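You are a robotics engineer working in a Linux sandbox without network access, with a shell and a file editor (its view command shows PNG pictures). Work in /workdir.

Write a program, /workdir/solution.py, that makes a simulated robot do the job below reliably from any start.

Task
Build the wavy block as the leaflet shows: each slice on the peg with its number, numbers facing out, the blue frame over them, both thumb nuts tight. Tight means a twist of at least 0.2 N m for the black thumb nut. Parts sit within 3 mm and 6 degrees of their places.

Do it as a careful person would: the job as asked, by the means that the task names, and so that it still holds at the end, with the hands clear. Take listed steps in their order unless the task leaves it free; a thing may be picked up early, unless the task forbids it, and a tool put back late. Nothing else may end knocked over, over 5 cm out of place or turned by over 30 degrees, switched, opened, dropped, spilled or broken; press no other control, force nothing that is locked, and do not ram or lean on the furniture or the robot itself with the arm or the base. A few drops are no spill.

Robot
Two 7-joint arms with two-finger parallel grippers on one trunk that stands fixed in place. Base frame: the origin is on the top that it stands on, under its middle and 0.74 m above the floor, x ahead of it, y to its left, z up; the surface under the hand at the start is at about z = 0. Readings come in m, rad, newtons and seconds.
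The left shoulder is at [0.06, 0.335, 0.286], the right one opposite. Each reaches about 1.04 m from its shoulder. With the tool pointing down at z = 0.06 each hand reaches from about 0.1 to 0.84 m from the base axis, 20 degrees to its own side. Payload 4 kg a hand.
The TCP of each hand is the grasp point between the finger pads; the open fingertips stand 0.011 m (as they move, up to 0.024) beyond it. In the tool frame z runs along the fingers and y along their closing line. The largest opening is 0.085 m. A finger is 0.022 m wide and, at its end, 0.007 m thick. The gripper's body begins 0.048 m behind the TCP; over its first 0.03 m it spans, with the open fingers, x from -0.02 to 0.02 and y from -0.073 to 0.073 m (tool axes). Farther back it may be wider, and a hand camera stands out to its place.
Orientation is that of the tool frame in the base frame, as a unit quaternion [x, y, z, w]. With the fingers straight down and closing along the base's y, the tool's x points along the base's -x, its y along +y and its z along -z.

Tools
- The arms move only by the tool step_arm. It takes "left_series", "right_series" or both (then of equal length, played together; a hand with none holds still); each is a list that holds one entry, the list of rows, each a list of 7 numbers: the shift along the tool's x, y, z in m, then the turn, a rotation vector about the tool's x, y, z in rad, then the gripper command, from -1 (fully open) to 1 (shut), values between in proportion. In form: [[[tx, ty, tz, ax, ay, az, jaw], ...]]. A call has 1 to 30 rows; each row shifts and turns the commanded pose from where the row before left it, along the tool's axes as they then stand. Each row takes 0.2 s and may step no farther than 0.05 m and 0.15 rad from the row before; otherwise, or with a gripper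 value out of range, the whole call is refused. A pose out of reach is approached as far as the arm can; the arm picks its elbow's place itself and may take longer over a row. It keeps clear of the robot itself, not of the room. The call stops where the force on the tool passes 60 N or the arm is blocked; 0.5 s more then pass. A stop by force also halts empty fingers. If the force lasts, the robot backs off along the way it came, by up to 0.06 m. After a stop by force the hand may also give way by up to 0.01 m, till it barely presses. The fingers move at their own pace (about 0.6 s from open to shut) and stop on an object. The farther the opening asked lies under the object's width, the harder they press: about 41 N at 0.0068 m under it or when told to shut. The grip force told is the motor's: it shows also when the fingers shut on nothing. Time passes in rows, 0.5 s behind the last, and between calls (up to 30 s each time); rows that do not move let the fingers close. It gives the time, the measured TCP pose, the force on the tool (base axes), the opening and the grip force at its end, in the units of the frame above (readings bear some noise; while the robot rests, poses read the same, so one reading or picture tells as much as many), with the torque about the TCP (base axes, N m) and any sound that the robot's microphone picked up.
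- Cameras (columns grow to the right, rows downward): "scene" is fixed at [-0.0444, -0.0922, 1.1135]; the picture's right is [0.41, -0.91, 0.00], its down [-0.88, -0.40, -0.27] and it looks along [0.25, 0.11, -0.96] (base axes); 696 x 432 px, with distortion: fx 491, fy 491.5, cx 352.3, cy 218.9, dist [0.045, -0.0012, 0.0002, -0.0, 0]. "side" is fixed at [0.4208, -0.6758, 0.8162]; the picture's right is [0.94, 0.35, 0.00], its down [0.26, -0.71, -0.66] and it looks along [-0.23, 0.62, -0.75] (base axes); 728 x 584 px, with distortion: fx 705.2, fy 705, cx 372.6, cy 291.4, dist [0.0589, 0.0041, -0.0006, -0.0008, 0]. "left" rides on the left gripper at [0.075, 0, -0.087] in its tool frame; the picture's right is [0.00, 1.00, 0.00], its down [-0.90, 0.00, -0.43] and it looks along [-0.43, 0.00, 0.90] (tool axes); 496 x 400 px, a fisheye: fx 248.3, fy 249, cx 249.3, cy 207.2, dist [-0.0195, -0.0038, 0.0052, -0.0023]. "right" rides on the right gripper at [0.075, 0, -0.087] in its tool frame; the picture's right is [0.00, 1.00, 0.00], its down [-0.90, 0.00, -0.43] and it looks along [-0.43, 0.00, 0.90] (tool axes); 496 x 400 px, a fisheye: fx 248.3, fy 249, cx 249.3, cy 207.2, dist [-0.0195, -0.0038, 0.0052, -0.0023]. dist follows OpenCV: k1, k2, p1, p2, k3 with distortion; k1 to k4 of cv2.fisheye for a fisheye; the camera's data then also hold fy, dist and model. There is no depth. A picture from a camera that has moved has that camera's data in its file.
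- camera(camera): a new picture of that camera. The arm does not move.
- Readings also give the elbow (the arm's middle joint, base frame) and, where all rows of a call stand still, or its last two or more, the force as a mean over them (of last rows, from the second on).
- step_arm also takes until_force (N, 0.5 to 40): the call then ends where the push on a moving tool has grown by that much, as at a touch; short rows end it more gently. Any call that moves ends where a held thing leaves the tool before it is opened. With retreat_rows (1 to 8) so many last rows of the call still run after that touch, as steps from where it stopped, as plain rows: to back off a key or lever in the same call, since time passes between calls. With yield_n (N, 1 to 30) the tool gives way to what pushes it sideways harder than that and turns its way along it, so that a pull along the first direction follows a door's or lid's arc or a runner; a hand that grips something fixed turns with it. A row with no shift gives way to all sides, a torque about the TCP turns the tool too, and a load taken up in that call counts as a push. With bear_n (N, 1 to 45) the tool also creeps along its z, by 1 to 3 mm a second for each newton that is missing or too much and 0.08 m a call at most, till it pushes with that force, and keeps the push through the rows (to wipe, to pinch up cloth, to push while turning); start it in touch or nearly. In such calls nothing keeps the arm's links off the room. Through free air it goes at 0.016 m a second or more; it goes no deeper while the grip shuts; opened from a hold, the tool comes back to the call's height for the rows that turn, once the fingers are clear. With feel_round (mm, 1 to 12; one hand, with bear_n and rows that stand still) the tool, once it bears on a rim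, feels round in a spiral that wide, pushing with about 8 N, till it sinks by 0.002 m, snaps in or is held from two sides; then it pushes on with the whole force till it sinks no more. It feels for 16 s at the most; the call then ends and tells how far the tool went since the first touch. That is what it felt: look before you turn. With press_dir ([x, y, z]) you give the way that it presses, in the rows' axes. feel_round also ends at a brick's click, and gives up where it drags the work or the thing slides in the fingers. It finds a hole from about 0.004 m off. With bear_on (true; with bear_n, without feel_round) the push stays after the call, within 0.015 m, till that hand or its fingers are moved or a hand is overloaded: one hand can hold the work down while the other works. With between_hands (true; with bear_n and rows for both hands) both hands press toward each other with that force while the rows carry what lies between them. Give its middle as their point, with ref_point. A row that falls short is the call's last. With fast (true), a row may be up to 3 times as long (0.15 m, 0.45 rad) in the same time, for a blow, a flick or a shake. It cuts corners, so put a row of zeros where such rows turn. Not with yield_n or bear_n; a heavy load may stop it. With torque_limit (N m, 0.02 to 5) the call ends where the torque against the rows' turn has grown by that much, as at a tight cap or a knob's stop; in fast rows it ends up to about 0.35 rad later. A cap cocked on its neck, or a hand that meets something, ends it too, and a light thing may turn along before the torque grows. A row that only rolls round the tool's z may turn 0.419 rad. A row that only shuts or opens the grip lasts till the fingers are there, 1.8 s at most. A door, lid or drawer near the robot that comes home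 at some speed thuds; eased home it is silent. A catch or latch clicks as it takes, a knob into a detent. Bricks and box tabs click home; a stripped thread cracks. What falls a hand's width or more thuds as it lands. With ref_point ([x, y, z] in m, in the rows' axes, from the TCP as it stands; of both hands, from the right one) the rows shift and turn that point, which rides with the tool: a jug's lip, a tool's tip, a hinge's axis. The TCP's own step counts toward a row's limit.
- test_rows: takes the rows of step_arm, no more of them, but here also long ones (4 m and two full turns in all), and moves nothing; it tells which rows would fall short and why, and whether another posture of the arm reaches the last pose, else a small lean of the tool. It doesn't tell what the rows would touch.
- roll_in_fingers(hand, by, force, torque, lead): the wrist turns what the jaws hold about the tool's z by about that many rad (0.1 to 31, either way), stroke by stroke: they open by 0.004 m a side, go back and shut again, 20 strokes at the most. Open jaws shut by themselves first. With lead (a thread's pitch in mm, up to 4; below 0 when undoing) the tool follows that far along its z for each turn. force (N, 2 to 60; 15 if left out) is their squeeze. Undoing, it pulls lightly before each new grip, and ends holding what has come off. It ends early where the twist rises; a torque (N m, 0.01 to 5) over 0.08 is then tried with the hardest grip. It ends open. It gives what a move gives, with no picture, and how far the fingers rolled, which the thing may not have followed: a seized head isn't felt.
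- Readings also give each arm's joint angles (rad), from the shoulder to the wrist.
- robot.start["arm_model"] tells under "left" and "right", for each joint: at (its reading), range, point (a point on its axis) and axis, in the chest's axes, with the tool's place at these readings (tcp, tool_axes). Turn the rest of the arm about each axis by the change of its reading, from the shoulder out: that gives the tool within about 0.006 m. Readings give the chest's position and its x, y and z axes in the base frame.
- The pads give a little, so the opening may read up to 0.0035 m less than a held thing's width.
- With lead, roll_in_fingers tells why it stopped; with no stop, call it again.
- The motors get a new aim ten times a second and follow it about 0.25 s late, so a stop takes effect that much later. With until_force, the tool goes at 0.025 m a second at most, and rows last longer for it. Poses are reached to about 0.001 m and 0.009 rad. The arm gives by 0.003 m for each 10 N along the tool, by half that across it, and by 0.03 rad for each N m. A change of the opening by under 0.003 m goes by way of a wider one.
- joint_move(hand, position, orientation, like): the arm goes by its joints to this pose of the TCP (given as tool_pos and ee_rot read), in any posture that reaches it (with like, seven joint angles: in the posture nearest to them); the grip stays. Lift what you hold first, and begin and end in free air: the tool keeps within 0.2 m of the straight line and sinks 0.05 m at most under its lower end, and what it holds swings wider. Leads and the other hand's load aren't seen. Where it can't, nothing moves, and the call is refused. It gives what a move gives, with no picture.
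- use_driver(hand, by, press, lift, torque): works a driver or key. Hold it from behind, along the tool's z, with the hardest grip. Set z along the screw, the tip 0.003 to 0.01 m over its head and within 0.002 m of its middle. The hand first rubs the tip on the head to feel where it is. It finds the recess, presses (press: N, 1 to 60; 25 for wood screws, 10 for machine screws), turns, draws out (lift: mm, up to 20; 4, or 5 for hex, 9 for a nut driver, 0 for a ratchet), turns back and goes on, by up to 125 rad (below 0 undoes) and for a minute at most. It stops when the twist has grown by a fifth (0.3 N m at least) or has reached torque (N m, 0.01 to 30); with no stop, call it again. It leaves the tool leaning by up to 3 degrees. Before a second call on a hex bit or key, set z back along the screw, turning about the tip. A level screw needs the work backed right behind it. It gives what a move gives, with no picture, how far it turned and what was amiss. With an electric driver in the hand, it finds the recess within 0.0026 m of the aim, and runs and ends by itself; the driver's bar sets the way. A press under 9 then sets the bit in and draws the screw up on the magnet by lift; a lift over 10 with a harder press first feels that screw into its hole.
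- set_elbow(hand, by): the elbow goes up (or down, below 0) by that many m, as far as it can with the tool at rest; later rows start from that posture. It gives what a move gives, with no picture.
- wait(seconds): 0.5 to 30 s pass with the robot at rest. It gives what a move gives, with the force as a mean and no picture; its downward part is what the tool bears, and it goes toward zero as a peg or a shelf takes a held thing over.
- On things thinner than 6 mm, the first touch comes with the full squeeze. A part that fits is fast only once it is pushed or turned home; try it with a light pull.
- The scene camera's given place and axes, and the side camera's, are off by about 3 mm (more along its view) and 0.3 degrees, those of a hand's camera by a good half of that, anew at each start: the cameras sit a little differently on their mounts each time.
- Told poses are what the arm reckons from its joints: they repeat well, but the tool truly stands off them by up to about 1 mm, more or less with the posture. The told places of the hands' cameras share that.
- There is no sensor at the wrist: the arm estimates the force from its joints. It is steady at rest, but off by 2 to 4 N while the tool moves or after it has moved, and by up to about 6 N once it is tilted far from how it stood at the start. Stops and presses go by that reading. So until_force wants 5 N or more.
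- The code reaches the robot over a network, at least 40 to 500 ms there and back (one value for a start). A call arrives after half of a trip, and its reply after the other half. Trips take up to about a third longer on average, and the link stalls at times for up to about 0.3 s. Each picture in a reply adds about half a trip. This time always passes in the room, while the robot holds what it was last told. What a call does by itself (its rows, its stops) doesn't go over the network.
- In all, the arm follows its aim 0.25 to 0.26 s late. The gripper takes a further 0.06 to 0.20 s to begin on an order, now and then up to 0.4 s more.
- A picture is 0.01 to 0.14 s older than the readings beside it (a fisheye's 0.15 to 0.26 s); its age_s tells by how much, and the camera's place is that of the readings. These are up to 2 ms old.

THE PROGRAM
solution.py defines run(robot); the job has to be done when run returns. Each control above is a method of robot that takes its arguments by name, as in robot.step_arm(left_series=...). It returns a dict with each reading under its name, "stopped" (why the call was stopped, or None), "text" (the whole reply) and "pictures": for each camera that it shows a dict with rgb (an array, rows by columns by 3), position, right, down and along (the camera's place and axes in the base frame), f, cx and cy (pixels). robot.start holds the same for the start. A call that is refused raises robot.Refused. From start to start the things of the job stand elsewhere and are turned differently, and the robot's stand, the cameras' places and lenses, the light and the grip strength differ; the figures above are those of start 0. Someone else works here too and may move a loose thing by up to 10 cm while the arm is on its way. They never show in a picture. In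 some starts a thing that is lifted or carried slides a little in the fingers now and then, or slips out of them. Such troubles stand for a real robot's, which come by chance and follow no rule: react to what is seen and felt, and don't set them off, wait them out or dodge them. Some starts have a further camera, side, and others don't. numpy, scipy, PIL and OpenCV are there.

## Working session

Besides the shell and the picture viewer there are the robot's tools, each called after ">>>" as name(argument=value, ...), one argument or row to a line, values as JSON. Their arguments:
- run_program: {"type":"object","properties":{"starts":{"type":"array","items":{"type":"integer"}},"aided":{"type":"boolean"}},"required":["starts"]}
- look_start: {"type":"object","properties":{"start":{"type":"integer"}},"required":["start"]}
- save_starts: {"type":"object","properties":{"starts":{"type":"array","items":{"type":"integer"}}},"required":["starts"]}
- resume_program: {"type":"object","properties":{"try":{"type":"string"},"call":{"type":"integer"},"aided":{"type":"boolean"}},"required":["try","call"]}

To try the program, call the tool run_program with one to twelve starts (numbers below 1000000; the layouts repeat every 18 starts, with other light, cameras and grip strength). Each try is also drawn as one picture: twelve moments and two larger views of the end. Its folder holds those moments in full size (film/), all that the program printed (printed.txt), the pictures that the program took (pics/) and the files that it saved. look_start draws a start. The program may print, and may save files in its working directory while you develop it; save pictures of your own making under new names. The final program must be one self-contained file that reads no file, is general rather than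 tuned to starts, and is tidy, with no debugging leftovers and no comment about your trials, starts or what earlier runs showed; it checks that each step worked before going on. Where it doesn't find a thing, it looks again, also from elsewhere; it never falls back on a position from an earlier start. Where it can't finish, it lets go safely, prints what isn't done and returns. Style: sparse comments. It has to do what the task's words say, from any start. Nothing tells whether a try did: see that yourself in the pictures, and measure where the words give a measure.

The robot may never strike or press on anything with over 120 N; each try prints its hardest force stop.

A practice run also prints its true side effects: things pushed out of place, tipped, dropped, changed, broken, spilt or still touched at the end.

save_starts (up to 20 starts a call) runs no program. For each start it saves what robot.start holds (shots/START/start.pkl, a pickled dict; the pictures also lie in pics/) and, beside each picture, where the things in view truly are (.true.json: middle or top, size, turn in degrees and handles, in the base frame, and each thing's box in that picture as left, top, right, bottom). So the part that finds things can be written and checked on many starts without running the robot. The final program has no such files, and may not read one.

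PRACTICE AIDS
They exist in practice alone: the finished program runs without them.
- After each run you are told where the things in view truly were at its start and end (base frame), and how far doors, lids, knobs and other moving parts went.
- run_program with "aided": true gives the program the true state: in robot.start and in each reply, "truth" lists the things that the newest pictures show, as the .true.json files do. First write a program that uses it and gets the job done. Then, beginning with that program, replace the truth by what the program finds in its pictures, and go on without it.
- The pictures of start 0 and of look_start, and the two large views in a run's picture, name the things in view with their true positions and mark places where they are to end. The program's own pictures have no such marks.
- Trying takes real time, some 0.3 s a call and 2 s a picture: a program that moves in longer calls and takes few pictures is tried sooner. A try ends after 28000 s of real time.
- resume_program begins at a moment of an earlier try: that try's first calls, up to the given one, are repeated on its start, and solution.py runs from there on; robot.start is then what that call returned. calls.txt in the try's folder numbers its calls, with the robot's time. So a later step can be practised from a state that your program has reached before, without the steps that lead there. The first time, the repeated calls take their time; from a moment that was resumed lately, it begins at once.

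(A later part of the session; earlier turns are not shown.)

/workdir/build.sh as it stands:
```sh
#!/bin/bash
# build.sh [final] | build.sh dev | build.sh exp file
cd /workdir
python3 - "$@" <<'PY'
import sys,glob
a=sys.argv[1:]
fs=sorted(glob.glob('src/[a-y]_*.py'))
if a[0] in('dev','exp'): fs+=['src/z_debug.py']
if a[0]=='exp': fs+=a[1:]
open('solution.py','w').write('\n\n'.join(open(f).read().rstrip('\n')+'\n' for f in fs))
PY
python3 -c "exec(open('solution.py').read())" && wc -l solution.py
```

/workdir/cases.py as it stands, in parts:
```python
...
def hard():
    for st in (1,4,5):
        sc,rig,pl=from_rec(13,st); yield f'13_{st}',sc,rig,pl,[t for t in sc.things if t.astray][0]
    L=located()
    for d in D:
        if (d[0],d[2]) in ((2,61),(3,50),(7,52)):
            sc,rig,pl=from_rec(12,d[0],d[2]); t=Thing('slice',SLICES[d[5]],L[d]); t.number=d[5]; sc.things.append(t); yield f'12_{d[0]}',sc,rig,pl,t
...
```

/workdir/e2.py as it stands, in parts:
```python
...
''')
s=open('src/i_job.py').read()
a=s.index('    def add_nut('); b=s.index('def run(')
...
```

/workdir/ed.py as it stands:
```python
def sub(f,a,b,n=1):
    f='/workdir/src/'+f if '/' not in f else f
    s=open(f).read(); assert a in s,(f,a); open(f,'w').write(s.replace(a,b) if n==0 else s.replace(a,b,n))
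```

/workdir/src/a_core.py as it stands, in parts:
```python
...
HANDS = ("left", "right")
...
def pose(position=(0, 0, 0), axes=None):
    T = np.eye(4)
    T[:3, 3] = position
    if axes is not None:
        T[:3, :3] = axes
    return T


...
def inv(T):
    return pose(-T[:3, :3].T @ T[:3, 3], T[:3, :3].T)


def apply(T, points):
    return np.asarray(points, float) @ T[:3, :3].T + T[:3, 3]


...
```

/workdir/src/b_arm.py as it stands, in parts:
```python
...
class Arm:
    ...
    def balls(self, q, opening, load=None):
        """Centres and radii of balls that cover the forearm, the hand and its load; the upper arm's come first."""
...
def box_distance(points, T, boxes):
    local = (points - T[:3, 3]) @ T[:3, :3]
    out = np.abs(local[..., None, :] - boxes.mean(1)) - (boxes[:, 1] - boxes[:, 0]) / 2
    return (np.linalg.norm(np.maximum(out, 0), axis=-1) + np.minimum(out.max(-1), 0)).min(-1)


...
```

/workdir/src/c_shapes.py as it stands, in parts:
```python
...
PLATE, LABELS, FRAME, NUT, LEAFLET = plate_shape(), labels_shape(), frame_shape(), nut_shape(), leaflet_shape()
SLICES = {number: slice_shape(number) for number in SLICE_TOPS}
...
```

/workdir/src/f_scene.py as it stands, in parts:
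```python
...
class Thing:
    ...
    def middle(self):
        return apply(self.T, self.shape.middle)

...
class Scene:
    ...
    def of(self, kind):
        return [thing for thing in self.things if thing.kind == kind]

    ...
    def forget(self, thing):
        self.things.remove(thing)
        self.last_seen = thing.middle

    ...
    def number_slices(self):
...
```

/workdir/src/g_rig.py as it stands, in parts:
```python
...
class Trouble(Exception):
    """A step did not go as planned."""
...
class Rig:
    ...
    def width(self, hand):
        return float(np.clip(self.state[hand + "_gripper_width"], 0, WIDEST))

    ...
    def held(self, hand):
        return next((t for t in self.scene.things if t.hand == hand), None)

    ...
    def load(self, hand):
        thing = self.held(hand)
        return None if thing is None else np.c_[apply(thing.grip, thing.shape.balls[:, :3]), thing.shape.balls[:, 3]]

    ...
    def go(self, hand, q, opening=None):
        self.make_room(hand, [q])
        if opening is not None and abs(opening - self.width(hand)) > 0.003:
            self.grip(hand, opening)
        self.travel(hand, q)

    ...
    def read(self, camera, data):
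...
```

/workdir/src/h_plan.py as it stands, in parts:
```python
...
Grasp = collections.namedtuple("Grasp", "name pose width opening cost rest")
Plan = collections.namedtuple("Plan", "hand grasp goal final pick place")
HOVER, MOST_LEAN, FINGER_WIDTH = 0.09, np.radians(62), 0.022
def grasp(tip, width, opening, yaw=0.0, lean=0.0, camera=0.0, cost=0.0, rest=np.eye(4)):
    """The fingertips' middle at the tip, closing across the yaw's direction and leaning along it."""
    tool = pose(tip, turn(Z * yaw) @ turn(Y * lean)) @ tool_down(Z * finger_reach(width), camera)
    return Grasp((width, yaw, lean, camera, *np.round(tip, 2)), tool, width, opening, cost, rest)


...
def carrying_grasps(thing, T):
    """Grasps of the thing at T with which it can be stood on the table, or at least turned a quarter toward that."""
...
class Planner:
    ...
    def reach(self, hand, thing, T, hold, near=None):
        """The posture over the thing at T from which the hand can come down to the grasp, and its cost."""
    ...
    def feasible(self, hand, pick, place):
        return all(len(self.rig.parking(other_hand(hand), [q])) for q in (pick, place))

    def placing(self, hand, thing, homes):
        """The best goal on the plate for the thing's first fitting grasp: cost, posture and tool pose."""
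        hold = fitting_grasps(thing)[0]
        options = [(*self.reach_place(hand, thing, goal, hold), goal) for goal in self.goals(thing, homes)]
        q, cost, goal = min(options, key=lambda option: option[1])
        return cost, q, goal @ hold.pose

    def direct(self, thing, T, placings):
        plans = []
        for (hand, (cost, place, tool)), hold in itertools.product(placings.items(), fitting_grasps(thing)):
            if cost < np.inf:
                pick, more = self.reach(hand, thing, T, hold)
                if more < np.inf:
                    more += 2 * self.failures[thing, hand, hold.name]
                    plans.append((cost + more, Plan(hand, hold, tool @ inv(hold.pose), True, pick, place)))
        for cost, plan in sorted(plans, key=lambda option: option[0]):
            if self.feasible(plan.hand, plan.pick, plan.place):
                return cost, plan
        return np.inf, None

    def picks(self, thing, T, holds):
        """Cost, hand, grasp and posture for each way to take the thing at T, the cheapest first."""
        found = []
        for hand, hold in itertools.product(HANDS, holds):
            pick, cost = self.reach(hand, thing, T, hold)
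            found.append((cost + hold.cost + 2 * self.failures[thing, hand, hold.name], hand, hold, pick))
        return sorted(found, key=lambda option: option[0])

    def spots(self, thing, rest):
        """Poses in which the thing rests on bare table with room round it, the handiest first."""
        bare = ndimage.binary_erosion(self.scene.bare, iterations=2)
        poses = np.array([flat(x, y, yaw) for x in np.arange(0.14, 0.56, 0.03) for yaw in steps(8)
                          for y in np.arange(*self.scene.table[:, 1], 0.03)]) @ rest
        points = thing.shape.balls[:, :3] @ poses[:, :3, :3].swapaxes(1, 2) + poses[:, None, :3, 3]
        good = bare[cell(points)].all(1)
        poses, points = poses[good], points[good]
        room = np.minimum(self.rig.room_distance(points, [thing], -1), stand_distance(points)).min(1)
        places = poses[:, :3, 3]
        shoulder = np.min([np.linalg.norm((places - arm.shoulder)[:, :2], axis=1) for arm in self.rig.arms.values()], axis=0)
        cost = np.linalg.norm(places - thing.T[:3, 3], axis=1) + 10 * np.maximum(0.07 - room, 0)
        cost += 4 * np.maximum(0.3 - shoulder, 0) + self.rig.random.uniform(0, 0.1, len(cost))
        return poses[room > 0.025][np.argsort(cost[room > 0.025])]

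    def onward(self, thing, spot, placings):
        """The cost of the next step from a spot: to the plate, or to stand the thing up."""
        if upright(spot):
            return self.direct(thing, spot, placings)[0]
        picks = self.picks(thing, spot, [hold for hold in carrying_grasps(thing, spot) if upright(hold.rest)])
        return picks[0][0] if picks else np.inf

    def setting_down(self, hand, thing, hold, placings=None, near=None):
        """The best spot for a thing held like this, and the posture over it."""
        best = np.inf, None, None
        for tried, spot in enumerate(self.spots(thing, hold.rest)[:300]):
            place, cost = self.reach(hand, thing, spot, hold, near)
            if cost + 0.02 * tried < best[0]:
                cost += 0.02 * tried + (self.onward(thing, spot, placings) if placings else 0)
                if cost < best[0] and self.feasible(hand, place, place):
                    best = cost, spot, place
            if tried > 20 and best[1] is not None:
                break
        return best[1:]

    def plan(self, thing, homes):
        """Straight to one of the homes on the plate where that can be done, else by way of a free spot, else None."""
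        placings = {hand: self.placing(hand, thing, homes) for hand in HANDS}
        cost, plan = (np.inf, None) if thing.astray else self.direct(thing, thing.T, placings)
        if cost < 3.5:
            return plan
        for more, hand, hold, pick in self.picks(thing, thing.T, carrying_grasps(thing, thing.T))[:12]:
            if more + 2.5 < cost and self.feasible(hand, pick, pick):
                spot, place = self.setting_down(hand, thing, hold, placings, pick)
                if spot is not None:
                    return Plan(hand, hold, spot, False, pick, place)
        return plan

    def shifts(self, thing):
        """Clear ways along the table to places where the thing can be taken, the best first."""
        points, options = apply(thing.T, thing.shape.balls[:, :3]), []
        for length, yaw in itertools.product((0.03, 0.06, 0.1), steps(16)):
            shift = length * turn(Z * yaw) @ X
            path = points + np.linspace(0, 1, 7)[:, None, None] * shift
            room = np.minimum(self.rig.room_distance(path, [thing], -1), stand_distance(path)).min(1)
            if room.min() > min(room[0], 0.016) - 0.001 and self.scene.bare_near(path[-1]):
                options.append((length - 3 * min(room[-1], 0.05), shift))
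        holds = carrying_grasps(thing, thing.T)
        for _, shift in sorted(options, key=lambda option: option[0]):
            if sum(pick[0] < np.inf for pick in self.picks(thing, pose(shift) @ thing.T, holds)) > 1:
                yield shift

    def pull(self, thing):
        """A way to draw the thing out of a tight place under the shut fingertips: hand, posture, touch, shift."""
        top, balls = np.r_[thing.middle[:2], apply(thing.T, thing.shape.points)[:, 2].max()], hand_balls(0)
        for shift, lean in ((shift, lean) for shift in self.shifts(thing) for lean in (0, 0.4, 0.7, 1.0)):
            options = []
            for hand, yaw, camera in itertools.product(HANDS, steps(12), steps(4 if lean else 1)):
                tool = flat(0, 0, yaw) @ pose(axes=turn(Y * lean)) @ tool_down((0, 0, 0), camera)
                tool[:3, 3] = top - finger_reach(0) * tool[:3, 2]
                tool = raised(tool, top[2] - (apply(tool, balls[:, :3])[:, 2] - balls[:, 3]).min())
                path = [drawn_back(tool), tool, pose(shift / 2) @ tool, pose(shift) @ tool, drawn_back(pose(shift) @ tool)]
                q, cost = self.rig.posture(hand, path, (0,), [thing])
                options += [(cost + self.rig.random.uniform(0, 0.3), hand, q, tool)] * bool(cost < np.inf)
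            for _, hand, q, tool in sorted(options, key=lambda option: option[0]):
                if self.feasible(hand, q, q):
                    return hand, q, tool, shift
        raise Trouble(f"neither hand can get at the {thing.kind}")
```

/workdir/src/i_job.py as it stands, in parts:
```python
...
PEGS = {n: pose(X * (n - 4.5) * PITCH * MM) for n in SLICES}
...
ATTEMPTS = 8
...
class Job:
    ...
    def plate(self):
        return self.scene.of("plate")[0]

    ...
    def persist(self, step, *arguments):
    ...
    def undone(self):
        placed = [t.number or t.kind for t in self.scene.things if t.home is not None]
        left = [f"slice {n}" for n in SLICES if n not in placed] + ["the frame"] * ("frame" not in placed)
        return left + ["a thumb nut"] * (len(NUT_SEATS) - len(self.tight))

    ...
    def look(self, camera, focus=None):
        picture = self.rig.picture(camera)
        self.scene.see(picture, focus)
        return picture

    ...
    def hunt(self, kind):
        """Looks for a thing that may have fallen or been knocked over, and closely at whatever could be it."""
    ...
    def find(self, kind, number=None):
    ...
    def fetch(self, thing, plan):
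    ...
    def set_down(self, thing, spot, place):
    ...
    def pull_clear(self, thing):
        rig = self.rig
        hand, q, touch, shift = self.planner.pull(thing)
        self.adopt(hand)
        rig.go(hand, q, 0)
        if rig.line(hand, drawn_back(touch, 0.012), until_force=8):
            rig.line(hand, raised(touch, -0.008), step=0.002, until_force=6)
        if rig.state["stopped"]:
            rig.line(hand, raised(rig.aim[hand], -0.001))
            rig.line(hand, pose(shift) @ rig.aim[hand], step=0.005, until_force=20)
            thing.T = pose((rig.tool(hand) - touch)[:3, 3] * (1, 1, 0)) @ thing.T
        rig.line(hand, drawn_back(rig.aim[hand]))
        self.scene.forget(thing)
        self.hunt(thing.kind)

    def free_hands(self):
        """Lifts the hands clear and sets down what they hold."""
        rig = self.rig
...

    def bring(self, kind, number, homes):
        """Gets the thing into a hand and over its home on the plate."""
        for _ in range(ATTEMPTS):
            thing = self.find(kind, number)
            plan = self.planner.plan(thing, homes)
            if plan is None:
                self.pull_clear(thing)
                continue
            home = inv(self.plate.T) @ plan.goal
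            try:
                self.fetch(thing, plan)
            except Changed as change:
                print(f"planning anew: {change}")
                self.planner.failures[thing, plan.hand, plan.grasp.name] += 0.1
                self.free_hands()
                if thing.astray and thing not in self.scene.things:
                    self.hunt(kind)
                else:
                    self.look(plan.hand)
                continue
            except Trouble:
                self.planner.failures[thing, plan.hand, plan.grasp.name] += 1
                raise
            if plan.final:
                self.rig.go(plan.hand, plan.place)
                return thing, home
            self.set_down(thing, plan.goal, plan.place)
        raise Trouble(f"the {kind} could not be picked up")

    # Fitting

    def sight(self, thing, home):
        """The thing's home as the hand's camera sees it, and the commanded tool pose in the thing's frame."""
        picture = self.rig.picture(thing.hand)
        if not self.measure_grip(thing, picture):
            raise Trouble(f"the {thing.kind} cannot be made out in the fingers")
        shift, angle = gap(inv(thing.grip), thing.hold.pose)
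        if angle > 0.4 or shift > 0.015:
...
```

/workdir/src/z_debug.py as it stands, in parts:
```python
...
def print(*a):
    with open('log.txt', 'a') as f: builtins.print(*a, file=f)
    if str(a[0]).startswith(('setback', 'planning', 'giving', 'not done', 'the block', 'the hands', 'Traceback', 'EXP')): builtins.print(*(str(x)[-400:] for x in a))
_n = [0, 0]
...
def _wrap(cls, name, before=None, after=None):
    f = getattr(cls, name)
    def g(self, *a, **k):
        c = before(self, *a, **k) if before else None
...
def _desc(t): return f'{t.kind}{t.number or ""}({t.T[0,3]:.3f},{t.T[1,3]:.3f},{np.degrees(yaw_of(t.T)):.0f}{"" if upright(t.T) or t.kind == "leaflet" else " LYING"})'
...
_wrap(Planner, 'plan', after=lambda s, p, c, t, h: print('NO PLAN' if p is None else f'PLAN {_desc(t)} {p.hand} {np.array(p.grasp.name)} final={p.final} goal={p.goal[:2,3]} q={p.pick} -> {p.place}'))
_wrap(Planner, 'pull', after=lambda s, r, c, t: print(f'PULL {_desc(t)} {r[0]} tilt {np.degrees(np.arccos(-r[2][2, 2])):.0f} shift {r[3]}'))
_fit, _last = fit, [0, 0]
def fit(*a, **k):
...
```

View /workdir/v/a.png

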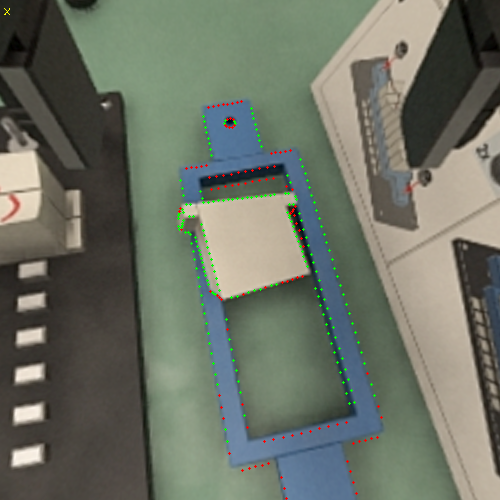

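```bash
cd /workdir; cat > t35.py <<'E'
from cases import *
for name,sc,rig,pl,t in hard():
    if name=='13_4':
        t.T=pose((-0.0212,-0.0212,0))@t.T
        print([(o.kind,o.middle.round(2).tolist()) for o in sc.things if o.home is None], sc.table)
        c,h,hold,q=pl.picks(t,t.T,carrying_grasps(t,t.T))[0]
        pls={hand:pl.placing(hand,t,[PEGS[7]]) for hand in HANDS}
        S=pl.spots(t,hold.rest); print(len(S), np.unique(S[:300,:2,3].round(2),axis=0).tolist())
        t0=time.time()
        for k,s in enumerate(S[:900]):
            pq,c=pl.reach(h,t,s,hold,q)
            if c<np.inf: print(k,s[:2,3],round(c,2),pl.onward(t,s,pls),pl.feasible(h,pq,pq))
            if time.time()-t0>8: break
        im=np.uint8(sc.bare*255); cv2.imwrite('v/a.png',cv2.resize(im[70:130,40:120][::-1,::-1],None,fx=8,fy=8,interpolation=0))
E
python3 t35.py | head -30
```

```text
[('plate', [0.29, 0.06, 0.02]), ('leaflet', [0.59, 0.07, 0.13]), ('frame', [0.42, 0.15, 0.01]), ('slice', [0.34, 0.36, 0.03]), ('nut', [0.21, -0.18, 0.01]), ('nut', [0.2, 0.3, 0.01]), ('slice', [0.19, 0.36, 0.01])] [[-0.0497 -0.5305]
 [ 0.7365  0.6525]]
1775 [[0.14, 0.61], [0.17, 0.61], [0.2, 0.58], [0.2, 0.61], [0.23, 0.55], [0.23, 0.58], [0.23, 0.61], [0.26, 0.52], [0.26, 0.55], [0.26, 0.58], [0.26, 0.61], [0.29, 0.43], [0.29, 0.46], [0.29, 0.49], [0.29, 0.52], [0.29, 0.55], [0.29, 0.58], [0.29, 0.61], [0.32, 0.43], [0.32, 0.46], [0.32, 0.49], [0.32, 0.52], [0.32, 0.55], [0.32, 0.58], [0.32, 0.61], [0.35, 0.43], [0.35, 0.46], [0.35, 0.49], [0.35, 0.52], [0.35, 0.55], [0.35, 0.58], [0.35, 0.61], [0.38, 0.43], [0.38, 0.46], [0.38, 0.49], [0.38, 0.52], [0.38, 0.55], [0.38, 0.58], [0.38, 0.61], [0.41, 0.43], [0.41, 0.46], [0.41, 0.49], [0.41, 0.52], [0.41, 0.55], [0.41, 0.58], [0.44, 0.4], [0.44, 0.43], [0.44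, 0.46], [0.44, 0.49], [0.44, 0.52], [0.44, 0.55], [0.44, 0.58], [0.44, 0.61], [0.47, 0.37], [0.47, 0.4], [0.47, 0.43], [0.47, 0.46], [0.47, 0.49], [0.47, 0.52], [0.47, 0.55], [0.5, 0.37], [0.5, 0.4], [0.5, 0.43], [0.53, 0.37], [0.53, 0.43]]
418 [0.17   0.0095] 0.88 inf True
420 [0.14   0.0395] 1.12 1.751927794818283 True
421 [0.17   0.0395] 0.87 inf True
441 [0.17   0.0695] 0.85 inf True
476 [0.17   0.0995] 0.84 inf True
479 [ 0.14   -0.0505] 2.03 1.9178792109673632 True
483 [ 0.17   -0.0205] 0.89 inf True
497 [0.14   0.0995] 0.83 inf True
509 [ 0.17   -0.0505] 1.35 inf True
516 [0.14   0.0995] 1.12 inf True
517 [0.14   0.0995] 0.84 inf True
518 [0.14   0.0695] 1.12 inf True
519 [0.14   0.0995] 0.85 inf True
541 [ 0.44   -0.1405] 0.86 1.7843926619772414 True
550 [ 0.35   -0.1705] 1.0 1.9001351364621426 True
554 [ 0.41   -0.0805] 1.19 2.0954273423337946 True
558 [ 0.38   -0.1705] 1.1 1.5730819555827487 True
562 [0.17   0.0395] 0.86 2.6596554343870213 True
564 [ 0.44   -0.1105] 0.98 1.6359872386931238 True
567 [0.14   0.0995] 0.85 inf True
568 [ 0.44   -0.1705] 1.0 1.6161568771161121 True
570 [0.32   0.2795] 0.7 inf True
575 [ 0.44   -0.1705] 0.86 1.7912664744511426 True
577 [ 0.44   -0.1105] 0.83 1.725047025317 True
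578 [ 0.41   -0.1705] 0.88 1.6972568616120816 True
579 [ 0.35   -0.2005] 1.18 1.7168268224235916 True
586 [ 0.41   -0.2005] 0.86 1.693266778489586 True
```

```bash
cd /workdir; python3 - <<'E'
from ed import sub
sub('src/h_plan.py','def spots(self, thing, rest):','def spots(self, hand, thing, rest):')
sub('src/h_plan.py','''        shoulder = np.min([np.linalg.norm((places - arm.shoulder)[:, :2], axis=1) for arm in self.rig.arms.values()], axis=0)
''','''        far = {h: np.linalg.norm((places - arm.shoulder)[:, :2], axis=1) for h, arm in self.rig.arms.items()}
''')
sub('src/h_plan.py','''        cost += 4 * np.maximum(0.3 - shoulder, 0) + self.rig.random.uniform(0, 0.1, len(cost))
''','''        cost += 4 * (np.maximum(0.3 - np.minimum(*far.values()), 0) + np.maximum(far[hand] - 0.72, 0))
        cost += self.rig.random.uniform(0, 0.1, len(cost))
''')
sub('src/h_plan.py','self.spots(thing, hold.rest)[:300]','self.spots(hand, thing, hold.rest)[:600]')
s=open('src/h_plan.py').read()
a=s.index('    def plan(self'); b=s.index('    def shifts(')
s=s[:a]+'''    def aside(self, thing, placings=None, limit=np.inf):
        """A plan that brings the thing to a free spot, if there is one under the limit of cost."""
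        for cost, hand, hold, pick in self.picks(thing, thing.T, carrying_grasps(thing, thing.T))[:12]:
            if cost < limit and self.feasible(hand, pick, pick):
                spot, place = self.setting_down(hand, thing, hold, placings, pick)
                if spot is not None:
                    return Plan(thing, hand, hold, spot, False, pick, place)

    def plan(self, thing, homes):
        """Straight to one of the homes on the plate where that can be done, else by way of a free spot."""
        placings = {hand: self.placing(hand, thing, homes) for hand in HANDS}
        cost, plan = (np.inf, None) if thing.astray else self.direct(thing, thing.T, placings)
        return plan if cost < 3.5 else self.aside(thing, placings, cost - 2.5) or plan

    def clearing(self, thing):
        """A plan that takes away a loose neighbour of the thing."""
        points = apply(thing.T, thing.shape.balls[:, :3])
        near = {t: box_distance(points, t.T, t.shape.hull).min() for t in self.scene.things if t.loose and t is not thing}
        plans = (self.aside(t) for t in sorted(near, key=near.get) if near[t] < 0.05)
        return next(filter(None, plans), None)

'''+s[b:]
s=s.replace('"Plan", "hand grasp goal final pick place"','"Plan", "thing hand grasp goal final pick place"').replace('Plan(hand, hold, tool @','Plan(thing, hand, hold, tool @')
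s=s.replace('''                    return hand, q, tool, shift
        raise Trouble(f"neither hand can get at the {thing.kind}")''','''                    return hand, q, tool, shift''')
open('src/h_plan.py','w').write(s)
s=open('src/i_job.py').read()
a=s.index('    def bring(self'); b=s.index('    # Fitting')
s=s[:a]+'''    def bring(self, kind, number, homes):
        """Gets the thing into a hand and over its home on the plate."""
        for _ in range(2 * ATTEMPTS):
            thing = self.find(kind, number)
            plan = self.planner.plan(thing, homes) or self.planner.clearing(thing)
            if plan is None:
                self.pull_clear(thing)
                continue
            home = inv(self.plate.T) @ plan.goal
            if self.take(plan):
                if plan.final:
                    self.rig.go(plan.hand, plan.place)
                    return thing, home
                self.set_down(plan.thing, plan.goal, plan.place)
        raise Trouble(f"the {kind} could not be picked up")

    def take(self, plan):
        """Tells whether the thing is in the hand; if it was not as planned, the scene is brought up to date."""
        thing = plan.thing
        try:
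            self.fetch(thing, plan)
            return True
        except Changed as change:
            print(f"planning anew: {change}")
            self.planner.failures[thing, plan.hand, plan.grasp.name] += 0.1
        except Trouble:
            self.planner.failures[thing, plan.hand, plan.grasp.name] += 1
            raise
        self.free_hands()
        if thing.astray and thing not in self.scene.things:
            self.hunt(thing.kind)
        else:
            self.look(plan.hand)
        return False

'''+s[b:]
s=s.replace('''        rig = self.rig
        hand, q, touch, shift = self.planner.pull(thing)
''','''        rig, way = self.rig, self.planner.pull(thing)
        if way is None:
            raise Trouble(f"neither hand can get at the {thing.kind}")
        hand, q, touch, shift = way
''')
open('src/i_job.py','w').write(s)
sub('src/z_debug.py','''lambda s, r, c, t: print(f'PULL''','''lambda s, r, c, t: print('NO PULL' if r is None else f'PULL''')
sub('src/z_debug.py','''_fit, _last = fit''','''_wrap(Planner, 'clearing', after=lambda s, p, c, t: print('CLEARING', p and (_desc(p.thing), p.hand, p.goal[:2, 3])))
_fit, _last = fit''')
E
cat > t34.py <<'E'
from cases import *
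for name,sc,rig,pl,t in hard():
    t0=time.time(); t.number=t.number or 2; s=name+':'
    for k in range(7):
        p=pl.plan(t,[PEGS[t.number]]) or pl.clearing(t)
        if p is None:
            w=pl.pull(t)
            if w is None: s+=' STUCK'; break
            t.T=pose(w[3])@t.T; s+=f' | pull {w[0]} {w[3].round(2)}'
        else:
            p.thing.T=p.goal; s+=f' | {p.thing.kind}{p.thing.number} {p.hand} to {p.goal[:2,3].round(2)} {"final" if p.final else ""}'
            if p.final: break
    print(s,f'{time.time()-t0:.0f}s')
E
python3 t34.py
```

```text
13_1: | slice4 left to [0.32 0.14]  | pull left [-0.04  0.04  0.  ] | slice2 left to [0.53 0.2 ]  | slice2 left to [ 0.29 -0.1 ] final 2s
13_4: | pull right [-0.02 -0.02  0.  ] | slice2 right to [0.14 0.04]  | slice2 right to [ 0.14 -0.05]  | slice2 left to [0.29 0.11] final 5s
13_5: | pull right [0.03 0.   0.  ] | slice2 right to [0.14 0.04]  | slice2 right to [0.17 0.04]  | slice2 left to [0.29 0.11] final 2s
12_2: | slice5 right to [ 0.35 -0.2 ]  | pull left [0.03 0.   0.  ] | slice4 left to [ 0.47 -0.26]  | slice4 left to [ 0.47 -0.23]  | slice4 right to [0.29 0.07] final 3s
12_3: | pull left [0.06 0.   0.  ] | slice3 left to [0.14 0.1 ]  | slice3 right to [0.29 0.09] final 2s
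12_7: | frameNone left to [0.2  0.62]  | slice3 left to [0.53 0.38]  | slice3 left to [0.29 0.19] final 3s
```

```bash
cd /workdir; python3 - <<'E'
from ed import sub
sub('src/i_job.py','''            plan = self.planner.plan(thing, homes) or self.planner.clearing(thing)
            if plan is None:
                self.pull_clear(thing)
                continue
''','''            plan = self.planner.plan(thing, homes)
            if plan is None and self.pull_clear(thing):
                continue
            plan = plan or self.planner.clearing(thing)
''')
sub('src/i_job.py','''        rig, way = self.rig, self.planner.pull(thing)
        if way is None:
            raise Trouble(f"neither hand can get at the {thing.kind}")
''','''        """Draws the thing out of a tight place and finds it again; tells whether there was a way to do so."""
        rig, way = self.rig, self.planner.pull(thing)
        if way is None:
            return False
''')
sub('src/i_job.py','''        self.scene.forget(thing)
        self.hunt(thing.kind)

''','''        self.scene.forget(thing)
        self.hunt(thing.kind)
        return True

''')
sub('src/h_plan.py','''        plans = (self.aside(t) for t in sorted(near, key=near.get) if near[t] < 0.05)
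        return next(filter(None, plans), None)
''','''        for neighbour in sorted(near, key=near.get):
            plan = near[neighbour] < 0.06 and self.aside(neighbour)
            if plan:
                return plan
        raise Trouble(f"neither hand can get at the {thing.kind}")
''')
E
cat > exp_resume.py <<'E'
def _restore(robot, f):
    rec = pickle.load(open(f, 'rb'))
    now = dict(robot.start)
    class R2:
        Refused = robot.Refused
        start = {**rec['state'], **now}
        def __getattr__(_, n): return getattr(robot, n)
    job = Job(R2()); sc, rig = job.scene, job.rig
    SH = {'plate': PLATE, 'leaflet': LEAFLET, 'frame': FRAME, 'nut': NUT}
    for d in rec['things']:
        t = Thing(d['kind'], SLICES[d['shape']] if d['kind'] == 'slice' else SH[d['kind']], d['T'])
        t.number, t.hand, t.grip, t.home, t.blur, t.votes = d['number'], d['hand'], d['grip'], d['home'], d['blur'], d['votes']
        t.hold = d['hold'] and Grasp(*d['hold']); sc.things.append(t)
        if t.kind == 'nut' and t.home is not None: job.tight.add(t)
    sc.table, sc.bare, sc.fallen = rec['table'], rec['bare'], rec['fallen']
    sc.number_slices()
    rig.mount, job.plate_for = rec['mount'], rec['plate_for']
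    rig.opening = {h: 0.0 if rig.held(h) else rig.width(h) for h in HANDS}
    _n[1] = rec['call']; _n[0] = 500
    print('EXP resumed at', rec['call'], rec['state']['time_s'], now['time_s'])
    return job
def _rest(job, count=99):
    todo = [(job.add_slice, n) for n in SLICES if not any(t.number == n and t.home is not None for t in job.scene.things)]
    todo += [(job.add_frame,)] * (not any(t.home is not None for t in job.scene.of('frame'))) + [(job.add_nut,)] * (2 - len(job.tight))
    try:
        for step in todo[:count]: job.persist(*step)
    except (Trouble, Hopeless) as e: print(f'giving up: {e}')
    except Exception: print(traceback.format_exc())
    print('not done:', job.undone())
def _which(robot):
    import glob
    for f in _CANDIDATES:
        rec = pickle.load(open(f, 'rb'))
        if abs(rec['state']['time_s'] - robot.start['time_s']) < 3 and np.allclose(rec['state']['left_tool_pos'], robot.start['left_tool_pos'], atol=0.003): return f
    raise SystemExit('no record')
E
cat > exp6.py <<'E'
_CANDIDATES = ['/workdir/runs/013_start1/p029.pkl', '/workdir/runs/013_start5/p043.pkl', '/workdir/runs/013_start4/p096.pkl']
def run(robot):
    _rest(_restore(robot, _which(robot)), 1)
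E
./build.sh exp exp_resume.py exp6.py; tail -3 runs/013_start1/calls.txt; tail -12 runs/013_start1/log.txt | cut -c1-150 | head -4;  grep "picture p0\(43\|96\)" runs/013_start5/log.txt runs/013_start4/log.txt
```

```text
2208 solution.py
62 153.7 s joint_move
63 153.9 s camera
64 157.4 s camera
   picture p028 left (#63) cpu=31
LOCATED [0.4753 0.0231 0.0053] ('slice(0.489,0.037,-162 LYING)', array([0.473 , 0.0208, 0.0099]), 'tilt', np.float64(90.0))
   picture p029 scene (#64) cpu=34
setback: neither hand can take the slice
runs/013_start5/log.txt:   picture p043 scene (#103) cpu=37
runs/013_start4/log.txt:   picture p043 left (#111) cpu=33
runs/013_start4/log.txt:   picture p096 scene (#268) cpu=52
```

>>> resume_program(
  try="013_start1",
  call=64,
  aided=true,
)

```text
start 1: the program crashed; ended at 158 s after 0 calls; force stops 0; side effects: none; picture: runs/014_start1/film.png
truly, at the start (base frame, m): block slice middle [0.317, -0.319, 0.026], turned 64.0 degrees; block slice middle [0.304, 0.089, 0.022], turned 79.0 degrees; block slice middle [0.425, -0.516, 0.029], turned -24.0 degrees; block slice middle [0.404, 0.103, 0.034], turned -88.0 degrees; block slice middle [0.383, -0.428, 0.035], turned -91.0 degrees; block slice middle [0.159, -0.445, 0.034], turned -88.0 degrees; block slice middle [0.412, 0.227, 0.029], turned -82.0 degrees; block slice middle [0.076, 0.123, 0.027], turned 89.0 degrees; blue clamp frame middle [0.155, -0.125, 0.007], turned 84.0 degrees; black thumb nut middle [0.536, 0.097, 0.008], turned -160.0 degrees; black thumb nut middle [0.266, -0.549, 0.008], turned -50.0 degrees; leaflet middle [0.604, -0.198, 0.133], turned -85.0 degrees; filament spool middle [0.605, -0.61, 0.033], turned 90.0 degrees
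truly, at the end (base frame, m): block slice middle [0.29, -0.075, 0.038], turned -90.0 degrees; block slice middle [0.472, 0.022, 0.009], turned -129.0 degrees; block slice middle [0.425, -0.516, 0.029], turned -24.0 degrees; block slice middle [0.404, 0.103, 0.034], turned -88.0 degrees; block slice middle [0.383, -0.428, 0.035], turned -91.0 degrees; block slice middle [0.159, -0.445, 0.034], turned -88.0 degrees; block slice middle [0.412, 0.227, 0.029], turned -82.0 degrees; block slice middle [0.076, 0.123, 0.027], turned 89.0 degrees; blue clamp frame middle [0.155, -0.125, 0.007], turned 84.0 degrees; black thumb nut middle [0.536, 0.097, 0.008], turned -160.0 degrees; black thumb nut middle [0.266, -0.549, 0.008], turned -50.0 degrees; leaflet middle [0.604, -0.198, 0.133], turned -85.0 degrees; filament spool middle [0.605, 0.33, 0.033], turned 90.0 degrees; filament spool middle [0.605, -0.61, 0.033], turned 90.0 degrees
no record
```

```bash
cd /workdir; python3 -c "
import pickle
r=pickle.load(open('runs/013_start1/p029.pkl','rb')); print(r['state']['time_s'], r['state']['left_tool_pos'])"; cat runs/014_start1/printed.txt; python3 - <<'E'
from ed import sub
sub('exp_resume.py',"""abs(rec['state']['time_s'] - robot.start['time_s']) < 3 and np.allclose(rec['state']['left_tool_pos'], robot.start['left_tool_pos'], atol=0.003): return f""","""all(np.allclose(rec['state'][k], robot.start[k], atol=0.003) for k in ('left_tool_pos', 'right_tool_pos')): return f""")
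sub('exp_resume.py',"raise SystemExit('no record')","raise SystemExit('no record ' + str({k: v for k, v in robot.start.items() if k not in ('pictures', 'truth', 'arm_model')}))")
E
./build.sh exp exp_resume.py exp6.py
```

```text
153.7 [0.4786, 0.0032, 0.1499]
no record
2208 solution.pyTraceback (most recent call last):
  File "<stdin>", line 2, in <module>
  File "/workdir/ed.py", line 3, in sub
    s=open(f).read(); assert a in s,(f,a); open(f,'w').write(s.replace(a,b) if n==0 else s.replace(a,b,n))
      ~~~~^^^
FileNotFoundError: [Errno 2] No such file or directory: '/workdir/src/exp_resume.py'
```

>>> resume_program(
  try="013_start1",
  call=64,
  aided=true,
)

```text
start 1: the program crashed; ended at 158 s after 0 calls; force stops 0; side effects: none; picture: runs/015_start1/film.png
truly, at the start (base frame, m): block slice middle [0.317, -0.319, 0.026], turned 64.0 degrees; block slice middle [0.304, 0.089, 0.022], turned 79.0 degrees; block slice middle [0.425, -0.516, 0.029], turned -24.0 degrees; block slice middle [0.404, 0.103, 0.034], turned -88.0 degrees; block slice middle [0.383, -0.428, 0.035], turned -91.0 degrees; block slice middle [0.159, -0.445, 0.034], turned -88.0 degrees; block slice middle [0.412, 0.227, 0.029], turned -82.0 degrees; block slice middle [0.076, 0.123, 0.027], turned 89.0 degrees; blue clamp frame middle [0.155, -0.125, 0.007], turned 84.0 degrees; black thumb nut middle [0.536, 0.097, 0.008], turned -160.0 degrees; black thumb nut middle [0.266, -0.549, 0.008], turned -50.0 degrees; leaflet middle [0.604, -0.198, 0.133], turned -85.0 degrees; filament spool middle [0.605, -0.61, 0.033], turned 90.0 degrees
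truly, at the end (base frame, m): block slice middle [0.29, -0.075, 0.038], turned -90.0 degrees; block slice middle [0.472, 0.022, 0.009], turned -129.0 degrees; block slice middle [0.425, -0.516, 0.029], turned -24.0 degrees; block slice middle [0.404, 0.103, 0.034], turned -88.0 degrees; block slice middle [0.383, -0.428, 0.035], turned -91.0 degrees; block slice middle [0.159, -0.445, 0.034], turned -88.0 degrees; block slice middle [0.412, 0.227, 0.029], turned -82.0 degrees; block slice middle [0.076, 0.123, 0.027], turned 89.0 degrees; blue clamp frame middle [0.155, -0.125, 0.007], turned 84.0 degrees; black thumb nut middle [0.536, 0.097, 0.008], turned -160.0 degrees; black thumb nut middle [0.266, -0.549, 0.008], turned -50.0 degrees; leaflet middle [0.604, -0.198, 0.133], turned -85.0 degrees; filament spool middle [0.605, 0.33, 0.033], turned 90.0 degrees; filament spool middle [0.605, -0.61, 0.033], turned 90.0 degrees
no record
```

```bash
cd /workdir; python3 - <<'E'
s=open('exp_resume.py').read()
a=s.index('def _which')
s=s[:a]+'''def _which(robot):
    f = min(_CANDIDATES, key=lambda f: abs(pickle.load(open(f, 'rb'))['state']['time_s'] - robot.start['time_s']))
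    print('EXP record', f)
    return f
'''
open('exp_resume.py','w').write(s)
E
./build.sh exp exp_resume.py exp6.py
```

```text
2206 solution.py
```

>>> resume_program(
  try="013_start1",
  call=64,
  aided=true,
)

```text
start 1: the program ran to its end; ended at 266 s after 57 calls; force stops 0; side effects: none; picture: runs/016_start1/film.png
truly, at the start (base frame, m): block slice middle [0.317, -0.319, 0.026], turned 64.0 degrees; block slice middle [0.304, 0.089, 0.022], turned 79.0 degrees; block slice middle [0.425, -0.516, 0.029], turned -24.0 degrees; block slice middle [0.404, 0.103, 0.034], turned -88.0 degrees; block slice middle [0.383, -0.428, 0.035], turned -91.0 degrees; block slice middle [0.159, -0.445, 0.034], turned -88.0 degrees; block slice middle [0.412, 0.227, 0.029], turned -82.0 degrees; block slice middle [0.076, 0.123, 0.027], turned 89.0 degrees; blue clamp frame middle [0.155, -0.125, 0.007], turned 84.0 degrees; black thumb nut middle [0.536, 0.097, 0.008], turned -160.0 degrees; black thumb nut middle [0.266, -0.549, 0.008], turned -50.0 degrees; leaflet middle [0.604, -0.198, 0.133], turned -85.0 degrees; filament spool middle [0.605, -0.61, 0.033], turned 90.0 degrees
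truly, at the end (base frame, m): block slice middle [0.29, -0.075, 0.038], turned -90.0 degrees; block slice middle [0.29, -0.094, 0.034], turned -90.0 degrees; block slice middle [0.425, -0.516, 0.029], turned -24.0 degrees; block slice middle [0.404, 0.103, 0.034], turned -88.0 degrees; block slice middle [0.383, -0.428, 0.035], turned -91.0 degrees; block slice middle [0.159, -0.445, 0.034], turned -88.0 degrees; block slice middle [0.412, 0.227, 0.029], turned -82.0 degrees; block slice middle [0.076, 0.123, 0.027], turned 89.0 degrees; blue clamp frame middle [0.154, -0.126, 0.007], turned 84.0 degrees; black thumb nut middle [0.536, 0.097, 0.008], turned -160.0 degrees; black thumb nut middle [0.266, -0.549, 0.008], turned -50.0 degrees; leaflet middle [0.604, -0.198, 0.133], turned -85.0 degrees; filament spool middle [0.605, -0.61, 0.033], turned 90.0 degrees
EXP record /workdir/runs/013_start1/p029.pkl
EXP resumed at 64 153.7 157.4
not done: ['slice 3', 'slice 4', 'slice 5', 'slice 6', 'slice 7', 'slice 8', 'the frame', 'a thumb nut', 'a thumb nut']
```

```bash
cd /workdir; cut -c1-200 runs/016_start1/log.txt | head -70
```

```text
EXP record /workdir/runs/013_start1/p029.pkl
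EXP resumed at 64 153.7 157.4
NO PLAN
PULL slice2(0.489,0.037,-162 LYING) left tilt 0 shift [-0.0554 -0.023   0.    ]
   #65 159.6 step_arm left  p=[0.4784, 0.0032, 0.1498] F=[0.1, 0.7, -0.4] w=0.0 q7=0.712  
   #66 162.4 joint_move left  p=[0.4728, 0.0204, 0.1138] F=[0.7, 1.4, 1.1] w=0.0 q7=1.422  
   #67 165.4 step_arm left {'until_force': 8} p=[0.4729, 0.0206, 0.0552] F=[-0.2, 0.6, 1.2] w=0.0 q7=1.412  
   #68 168.1 step_arm left {'until_force': 6} p=[0.473, 0.0207, 0.0421] F=[0.1, 0.0, 1.3] w=0.0 q7=1.426 stopped in row 10 (left hand): TOUCH's line, as far along as the tool got 
   #69 168.9 step_arm left  p=[0.4731, 0.0206, 0.0421] F=[-0.7, 0.2, 3.2] w=0.0 q7=1.428  
   #70 172.0 step_arm left {'until_force': 20} p=[0.4182, -0.0032, 0.0422] F=[2.2, 0.4, 3.8] w=0.0 q7=1.318  
   #71 173.3 step_arm left  p=[0.4172, -0.0025, 0.1105] F=[0.3, 0.9, -0.5] w=0.0 q7=1.314  
   #72 174.7 step_arm left  p=[0.4176, -0.0028, 0.1108] F=[-1.5, 0.7, -0.8] w=0.085 q7=1.314  
   #73 176.3 joint_move left  p=[0.418, -0.0034, 0.2003] F=[1.0, 0.6, -0.4] w=0.085 q7=1.353  
   picture p501 left (#74) cpu=1
     clues [(0.82, [0.419, -0.002]), (0.61, [0.428, -0.013])]
   #75 179.2 joint_move left  p=[0.4093, -0.0202, 0.15] F=[1.5, 0.9, 0.4] w=0.085 q7=1.311  
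   picture p502 left (#76) cpu=3
   #77 184.3 joint_move left  p=[0.4003, 0.0048, 0.1499] F=[0.5, 1.1, 0.9] w=0.085 q7=2.695  
   picture p503 left (#78) cpu=3
   #79 193.3 joint_move left  p=[0.4344, -0.015, 0.15] F=[-0.2, -0.5, 1.0] w=0.085 q7=-0.047  
   picture p504 left (#80) cpu=3
LOCATED [ 0.4192 -0.0022  0.0095] ('slice(0.435,0.014,104 LYING)', array([ 0.4192, -0.0016,  0.0098]), 'tilt', np.float64(90.0))
   picture p505 scene (#81) cpu=5
PLAN slice2(0.435,0.014,104 LYING) left [0.052  0.     0.7854 0.     0.     0.     0.02  ] final=False goal=[0.29   0.1075] q=[ 1.1868  0.8538  0.      1.5297  0.7527  1.2454 -2.4156] -> [1.4027 0.642
   #82 200.8 step_arm left  p=[0.4344, -0.015, 0.1502] F=[0.7, 0.6, 0.8] w=0.0742 q7=-0.045  
   #83 208.4 joint_move left  p=[0.411, -0.0088, 0.1143] F=[3.0, 1.6, 0.1] w=0.0742 q7=-2.396  
   picture p506 left (#84) cpu=9
     follow slice2(0.434,0.014,91 LYING) moved [-0.4 0.3 1.3 | -0.1 0.0 0.0] there=True doubt=0.60 support 0.61
   #85 211.0 step_arm left  p=[0.4105, -0.0099, 0.0438] F=[3.3, 1.9, 0.4] w=0.0742 q7=-2.489  
   picture p507 left (#86) cpu=10
     follow slice2(0.434,0.014,79 LYING) moved [-0.5 0.1 -0.3 | 0.1 0.0 -0.0] there=True doubt=0.60 support 0.69
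   #87 212.8 step_arm left {'until_force': 10} p=[0.4109, -0.0101, 0.024] F=[3.0, 0.5, -0.1] w=0.0742 q7=-2.51  
   picture p508 left (#88) cpu=10
     follow slice2(0.434,0.014,62 LYING) moved [-0.3 -0.4 0.1 | 0.1 0.1 -0.0] there=True doubt=0.60 support 0.72
   #89 214.8 step_arm left  p=[0.4108, -0.0098, 0.024] F=[3.1, 0.9, 0.4] w=0.0518 q7=-2.506  
   #90 219.1 step_arm left {'until_force': 15} p=[0.4106, -0.0093, 0.1142] F=[1.9, 1.9, -0.9] w=0.0518 q7=-2.396  
   #91 227.0 joint_move left  p=[0.2768, 0.0572, 0.1467] F=[3.1, 0.4, -0.7] w=0.0518 q7=-0.117  
   #92 229.3 joint_move left  p=[0.279, 0.0966, 0.1224] F=[2.3, 0.5, -0.9] w=0.0518 q7=0.41  
   picture p509 left (#93) cpu=10
     grip True off nominal [1.3 -0.4 -1.7 | -0.3 -11.6 0.5] support 0.17 fits 27
   #94 231.8 step_arm left  p=[0.2761, 0.0929, 0.046] F=[3.0, -0.3, -0.7] w=0.0518 q7=0.199  
   picture p510 left (#95) cpu=11
     grip True off nominal [1.6 -0.5 -1.8 | -0.2 -11.4 0.5] support 0.76 fits 4
   #96 233.0 step_arm left  p=[0.2762, 0.093, 0.0396] F=[2.3, 1.3, -0.1] w=0.0518 q7=0.19  
   #97 234.3 step_arm left {'until_force': 6} p=[0.2764, 0.0932, 0.0366] F=[3.4, 2.1, 0.1] w=0.0518 q7=0.188 stopped in row 4 (left hand): TOUCH's line, as far along as the tool got 
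   #98 235.4 step_arm left  p=[0.2761, 0.0929, 0.0368] F=[4.4, 2.3, 1.0] w=0.0659 q7=0.192  
   #99 236.7 step_arm left  p=[0.2754, 0.0921, 0.1265] F=[3.1, 1.9, -0.9] w=0.0659 q7=0.321  
PLAN slice2(0.290,0.107,-135) left [0.052 0.    0.    0.    0.    0.    0.02 ] final=True goal=[ 0.2913 -0.0951] q=[0.7805 0.3092 0.     2.1761 0.     0.6563 1.5757] -> [1.0783 0.5943 0.     1.5982 0.
   #100 237.8 step_arm left  p=[0.2756, 0.0921, 0.1262] F=[2.6, 2.2, -0.3] w=0.0742 q7=0.321  
   #101 242.3 joint_move left  p=[0.2868, 0.1036, 0.1284] F=[0.1, 1.3, 0.4] w=0.0742 q7=1.581  
   picture p511 left (#102) cpu=11
     follow slice2(0.294,0.107,-135) moved [-2.3 2.6 0.0 | 0.1 0.0 -0.5] there=True doubt=-0.27 support 0.47
   #103 244.5 step_arm left  p=[0.2895, 0.1037, 0.0684] F=[-0.7, 0.3, 0.7] w=0.0742 q7=1.607  
   picture p512 left (#104) cpu=12
     follow slice2(0.294,0.108,-135) moved [-0.8 -0.0 0.3 | 0.1 0.1 0.0] there=True doubt=-0.27 support 0.76
   #105 246.7 step_arm left {'until_force': 10} p=[0.29, 0.1043, 0.0378] F=[-0.4, 1.1, 0.7] w=0.0742 q7=1.604  
   picture p513 left (#106) cpu=12
     follow slice2(0.294,0.108,-136) moved [-0.0 -0.7 0.5 | 0.1 0.1 -0.3] there=True doubt=-0.27 support 0.81
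   #107 248.8 step_arm left  p=[0.2901, 0.1043, 0.038] F=[-0.2, 1.6, 0.2] w=0.0518 q7=1.604  
   #108 250.0 step_arm left  p=[0.2898, 0.1044, 0.1287] F=[-1.1, 0.4, -1.5] w=0.0518 q7=1.587  
   #109 254.1 joint_move left  p=[0.2907, -0.1005, 0.1413] F=[0.3, 1.5, -0.9] w=0.0518 q7=0.476  
   picture p514 left (#110) cpu=12
     grip True off nominal [-0.5 -0.5 -0.3 | 0.2 -0.5 -0.3] support 0.78 fits 1
     plate [0.0 0.1 -0.1 | 0.0 -0.1 -0.0] support 0.89
     error [-0.4 -0.8 90.1 | 0.1 -0.3 -0.3]
   #111 255.3 step_arm left  p=[0.2922, -0.1049, 0.1315] F=[0.4, 0.8, 0.0] w=0.0518 q7=0.475  
   #112 258.6 step_arm left {'until_force': 10} p=[0.2926, -0.1031, 0.0638] F=[1.5, 0.2, 0.0] w=0.0518 q7=0.468  
   picture p515 left (#113) cpu=12
     grip True off nominal [-0.2 -0.6 0.4 | 0.2 -0.2 -0.3] support 0.72 fits 1
     plate [-0.2 -0.4 0.4 | 0.0 -0.2 -0.1] support 0.81
```

>>> resume_program(
  try="013_start5",
  call=103,
  aided=true,
)

```text
start 5: the program ran to its end; ended at 487 s after 113 calls; force stops 0; side effects: none; picture: runs/017_start5/film.png
truly, at the start (base frame, m): block slice middle [0.195, -0.002, 0.026], turned 95.0 degrees; block slice middle [0.195, 0.109, 0.022], turned -119.0 degrees; block slice middle [0.428, -0.32, 0.029], turned -25.0 degrees; block slice middle [0.277, 0.373, 0.034], turned -70.0 degrees; block slice middle [0.264, -0.336, 0.035], turned -140.0 degrees; block slice middle [0.376, -0.203, 0.034], turned -130.0 degrees; block slice middle [0.2, 0.324, 0.029], turned -98.0 degrees; block slice middle [0.166, 0.189, 0.027], turned -20.0 degrees; blue clamp frame middle [0.417, 0.086, 0.007], turned -91.0 degrees; black thumb nut middle [0.348, 0.352, 0.008], turned 146.0 degrees; black thumb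 nut middle [0.238, -0.268, 0.008], turned -34.0 degrees; leaflet middle [0.588, 0.018, 0.133], turned -89.0 degrees; filament spool middle [0.605, -0.41, 0.033], turned 90.0 degrees
truly, at the end (base frame, m): block slice middle [0.29, 0.125, 0.038], turned -90.0 degrees; block slice middle [0.29, 0.106, 0.034], turned -90.0 degrees; block slice middle [0.428, -0.32, 0.029], turned -25.0 degrees; block slice middle [0.277, 0.373, 0.034], turned -70.0 degrees; block slice middle [0.264, -0.336, 0.035], turned -140.0 degrees; block slice middle [0.376, -0.203, 0.034], turned -130.0 degrees; block slice middle [0.2, 0.324, 0.029], turned -98.0 degrees; block slice middle [0.166, 0.189, 0.027], turned -20.0 degrees; blue clamp frame middle [0.417, 0.086, 0.007], turned -91.0 degrees; black thumb nut middle [0.348, 0.352, 0.008], turned 146.0 degrees; black thumb nut middle [0.238, -0.268, 0.008], turned -34.0 degrees; leaflet middle [0.588, 0.018, 0.133], turned -89.0 degrees; filament spool middle [0.605, -0.41, 0.033], turned 90.0 degrees
EXP record /workdir/runs/013_start5/p043.pkl
EXP resumed at 103 253.0 256.8
setback: no free way for the right hand
not done: ['slice 3', 'slice 4', 'slice 5', 'slice 6', 'slice 7', 'slice 8', 'the frame', 'a thumb nut', 'a thumb nut']
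```

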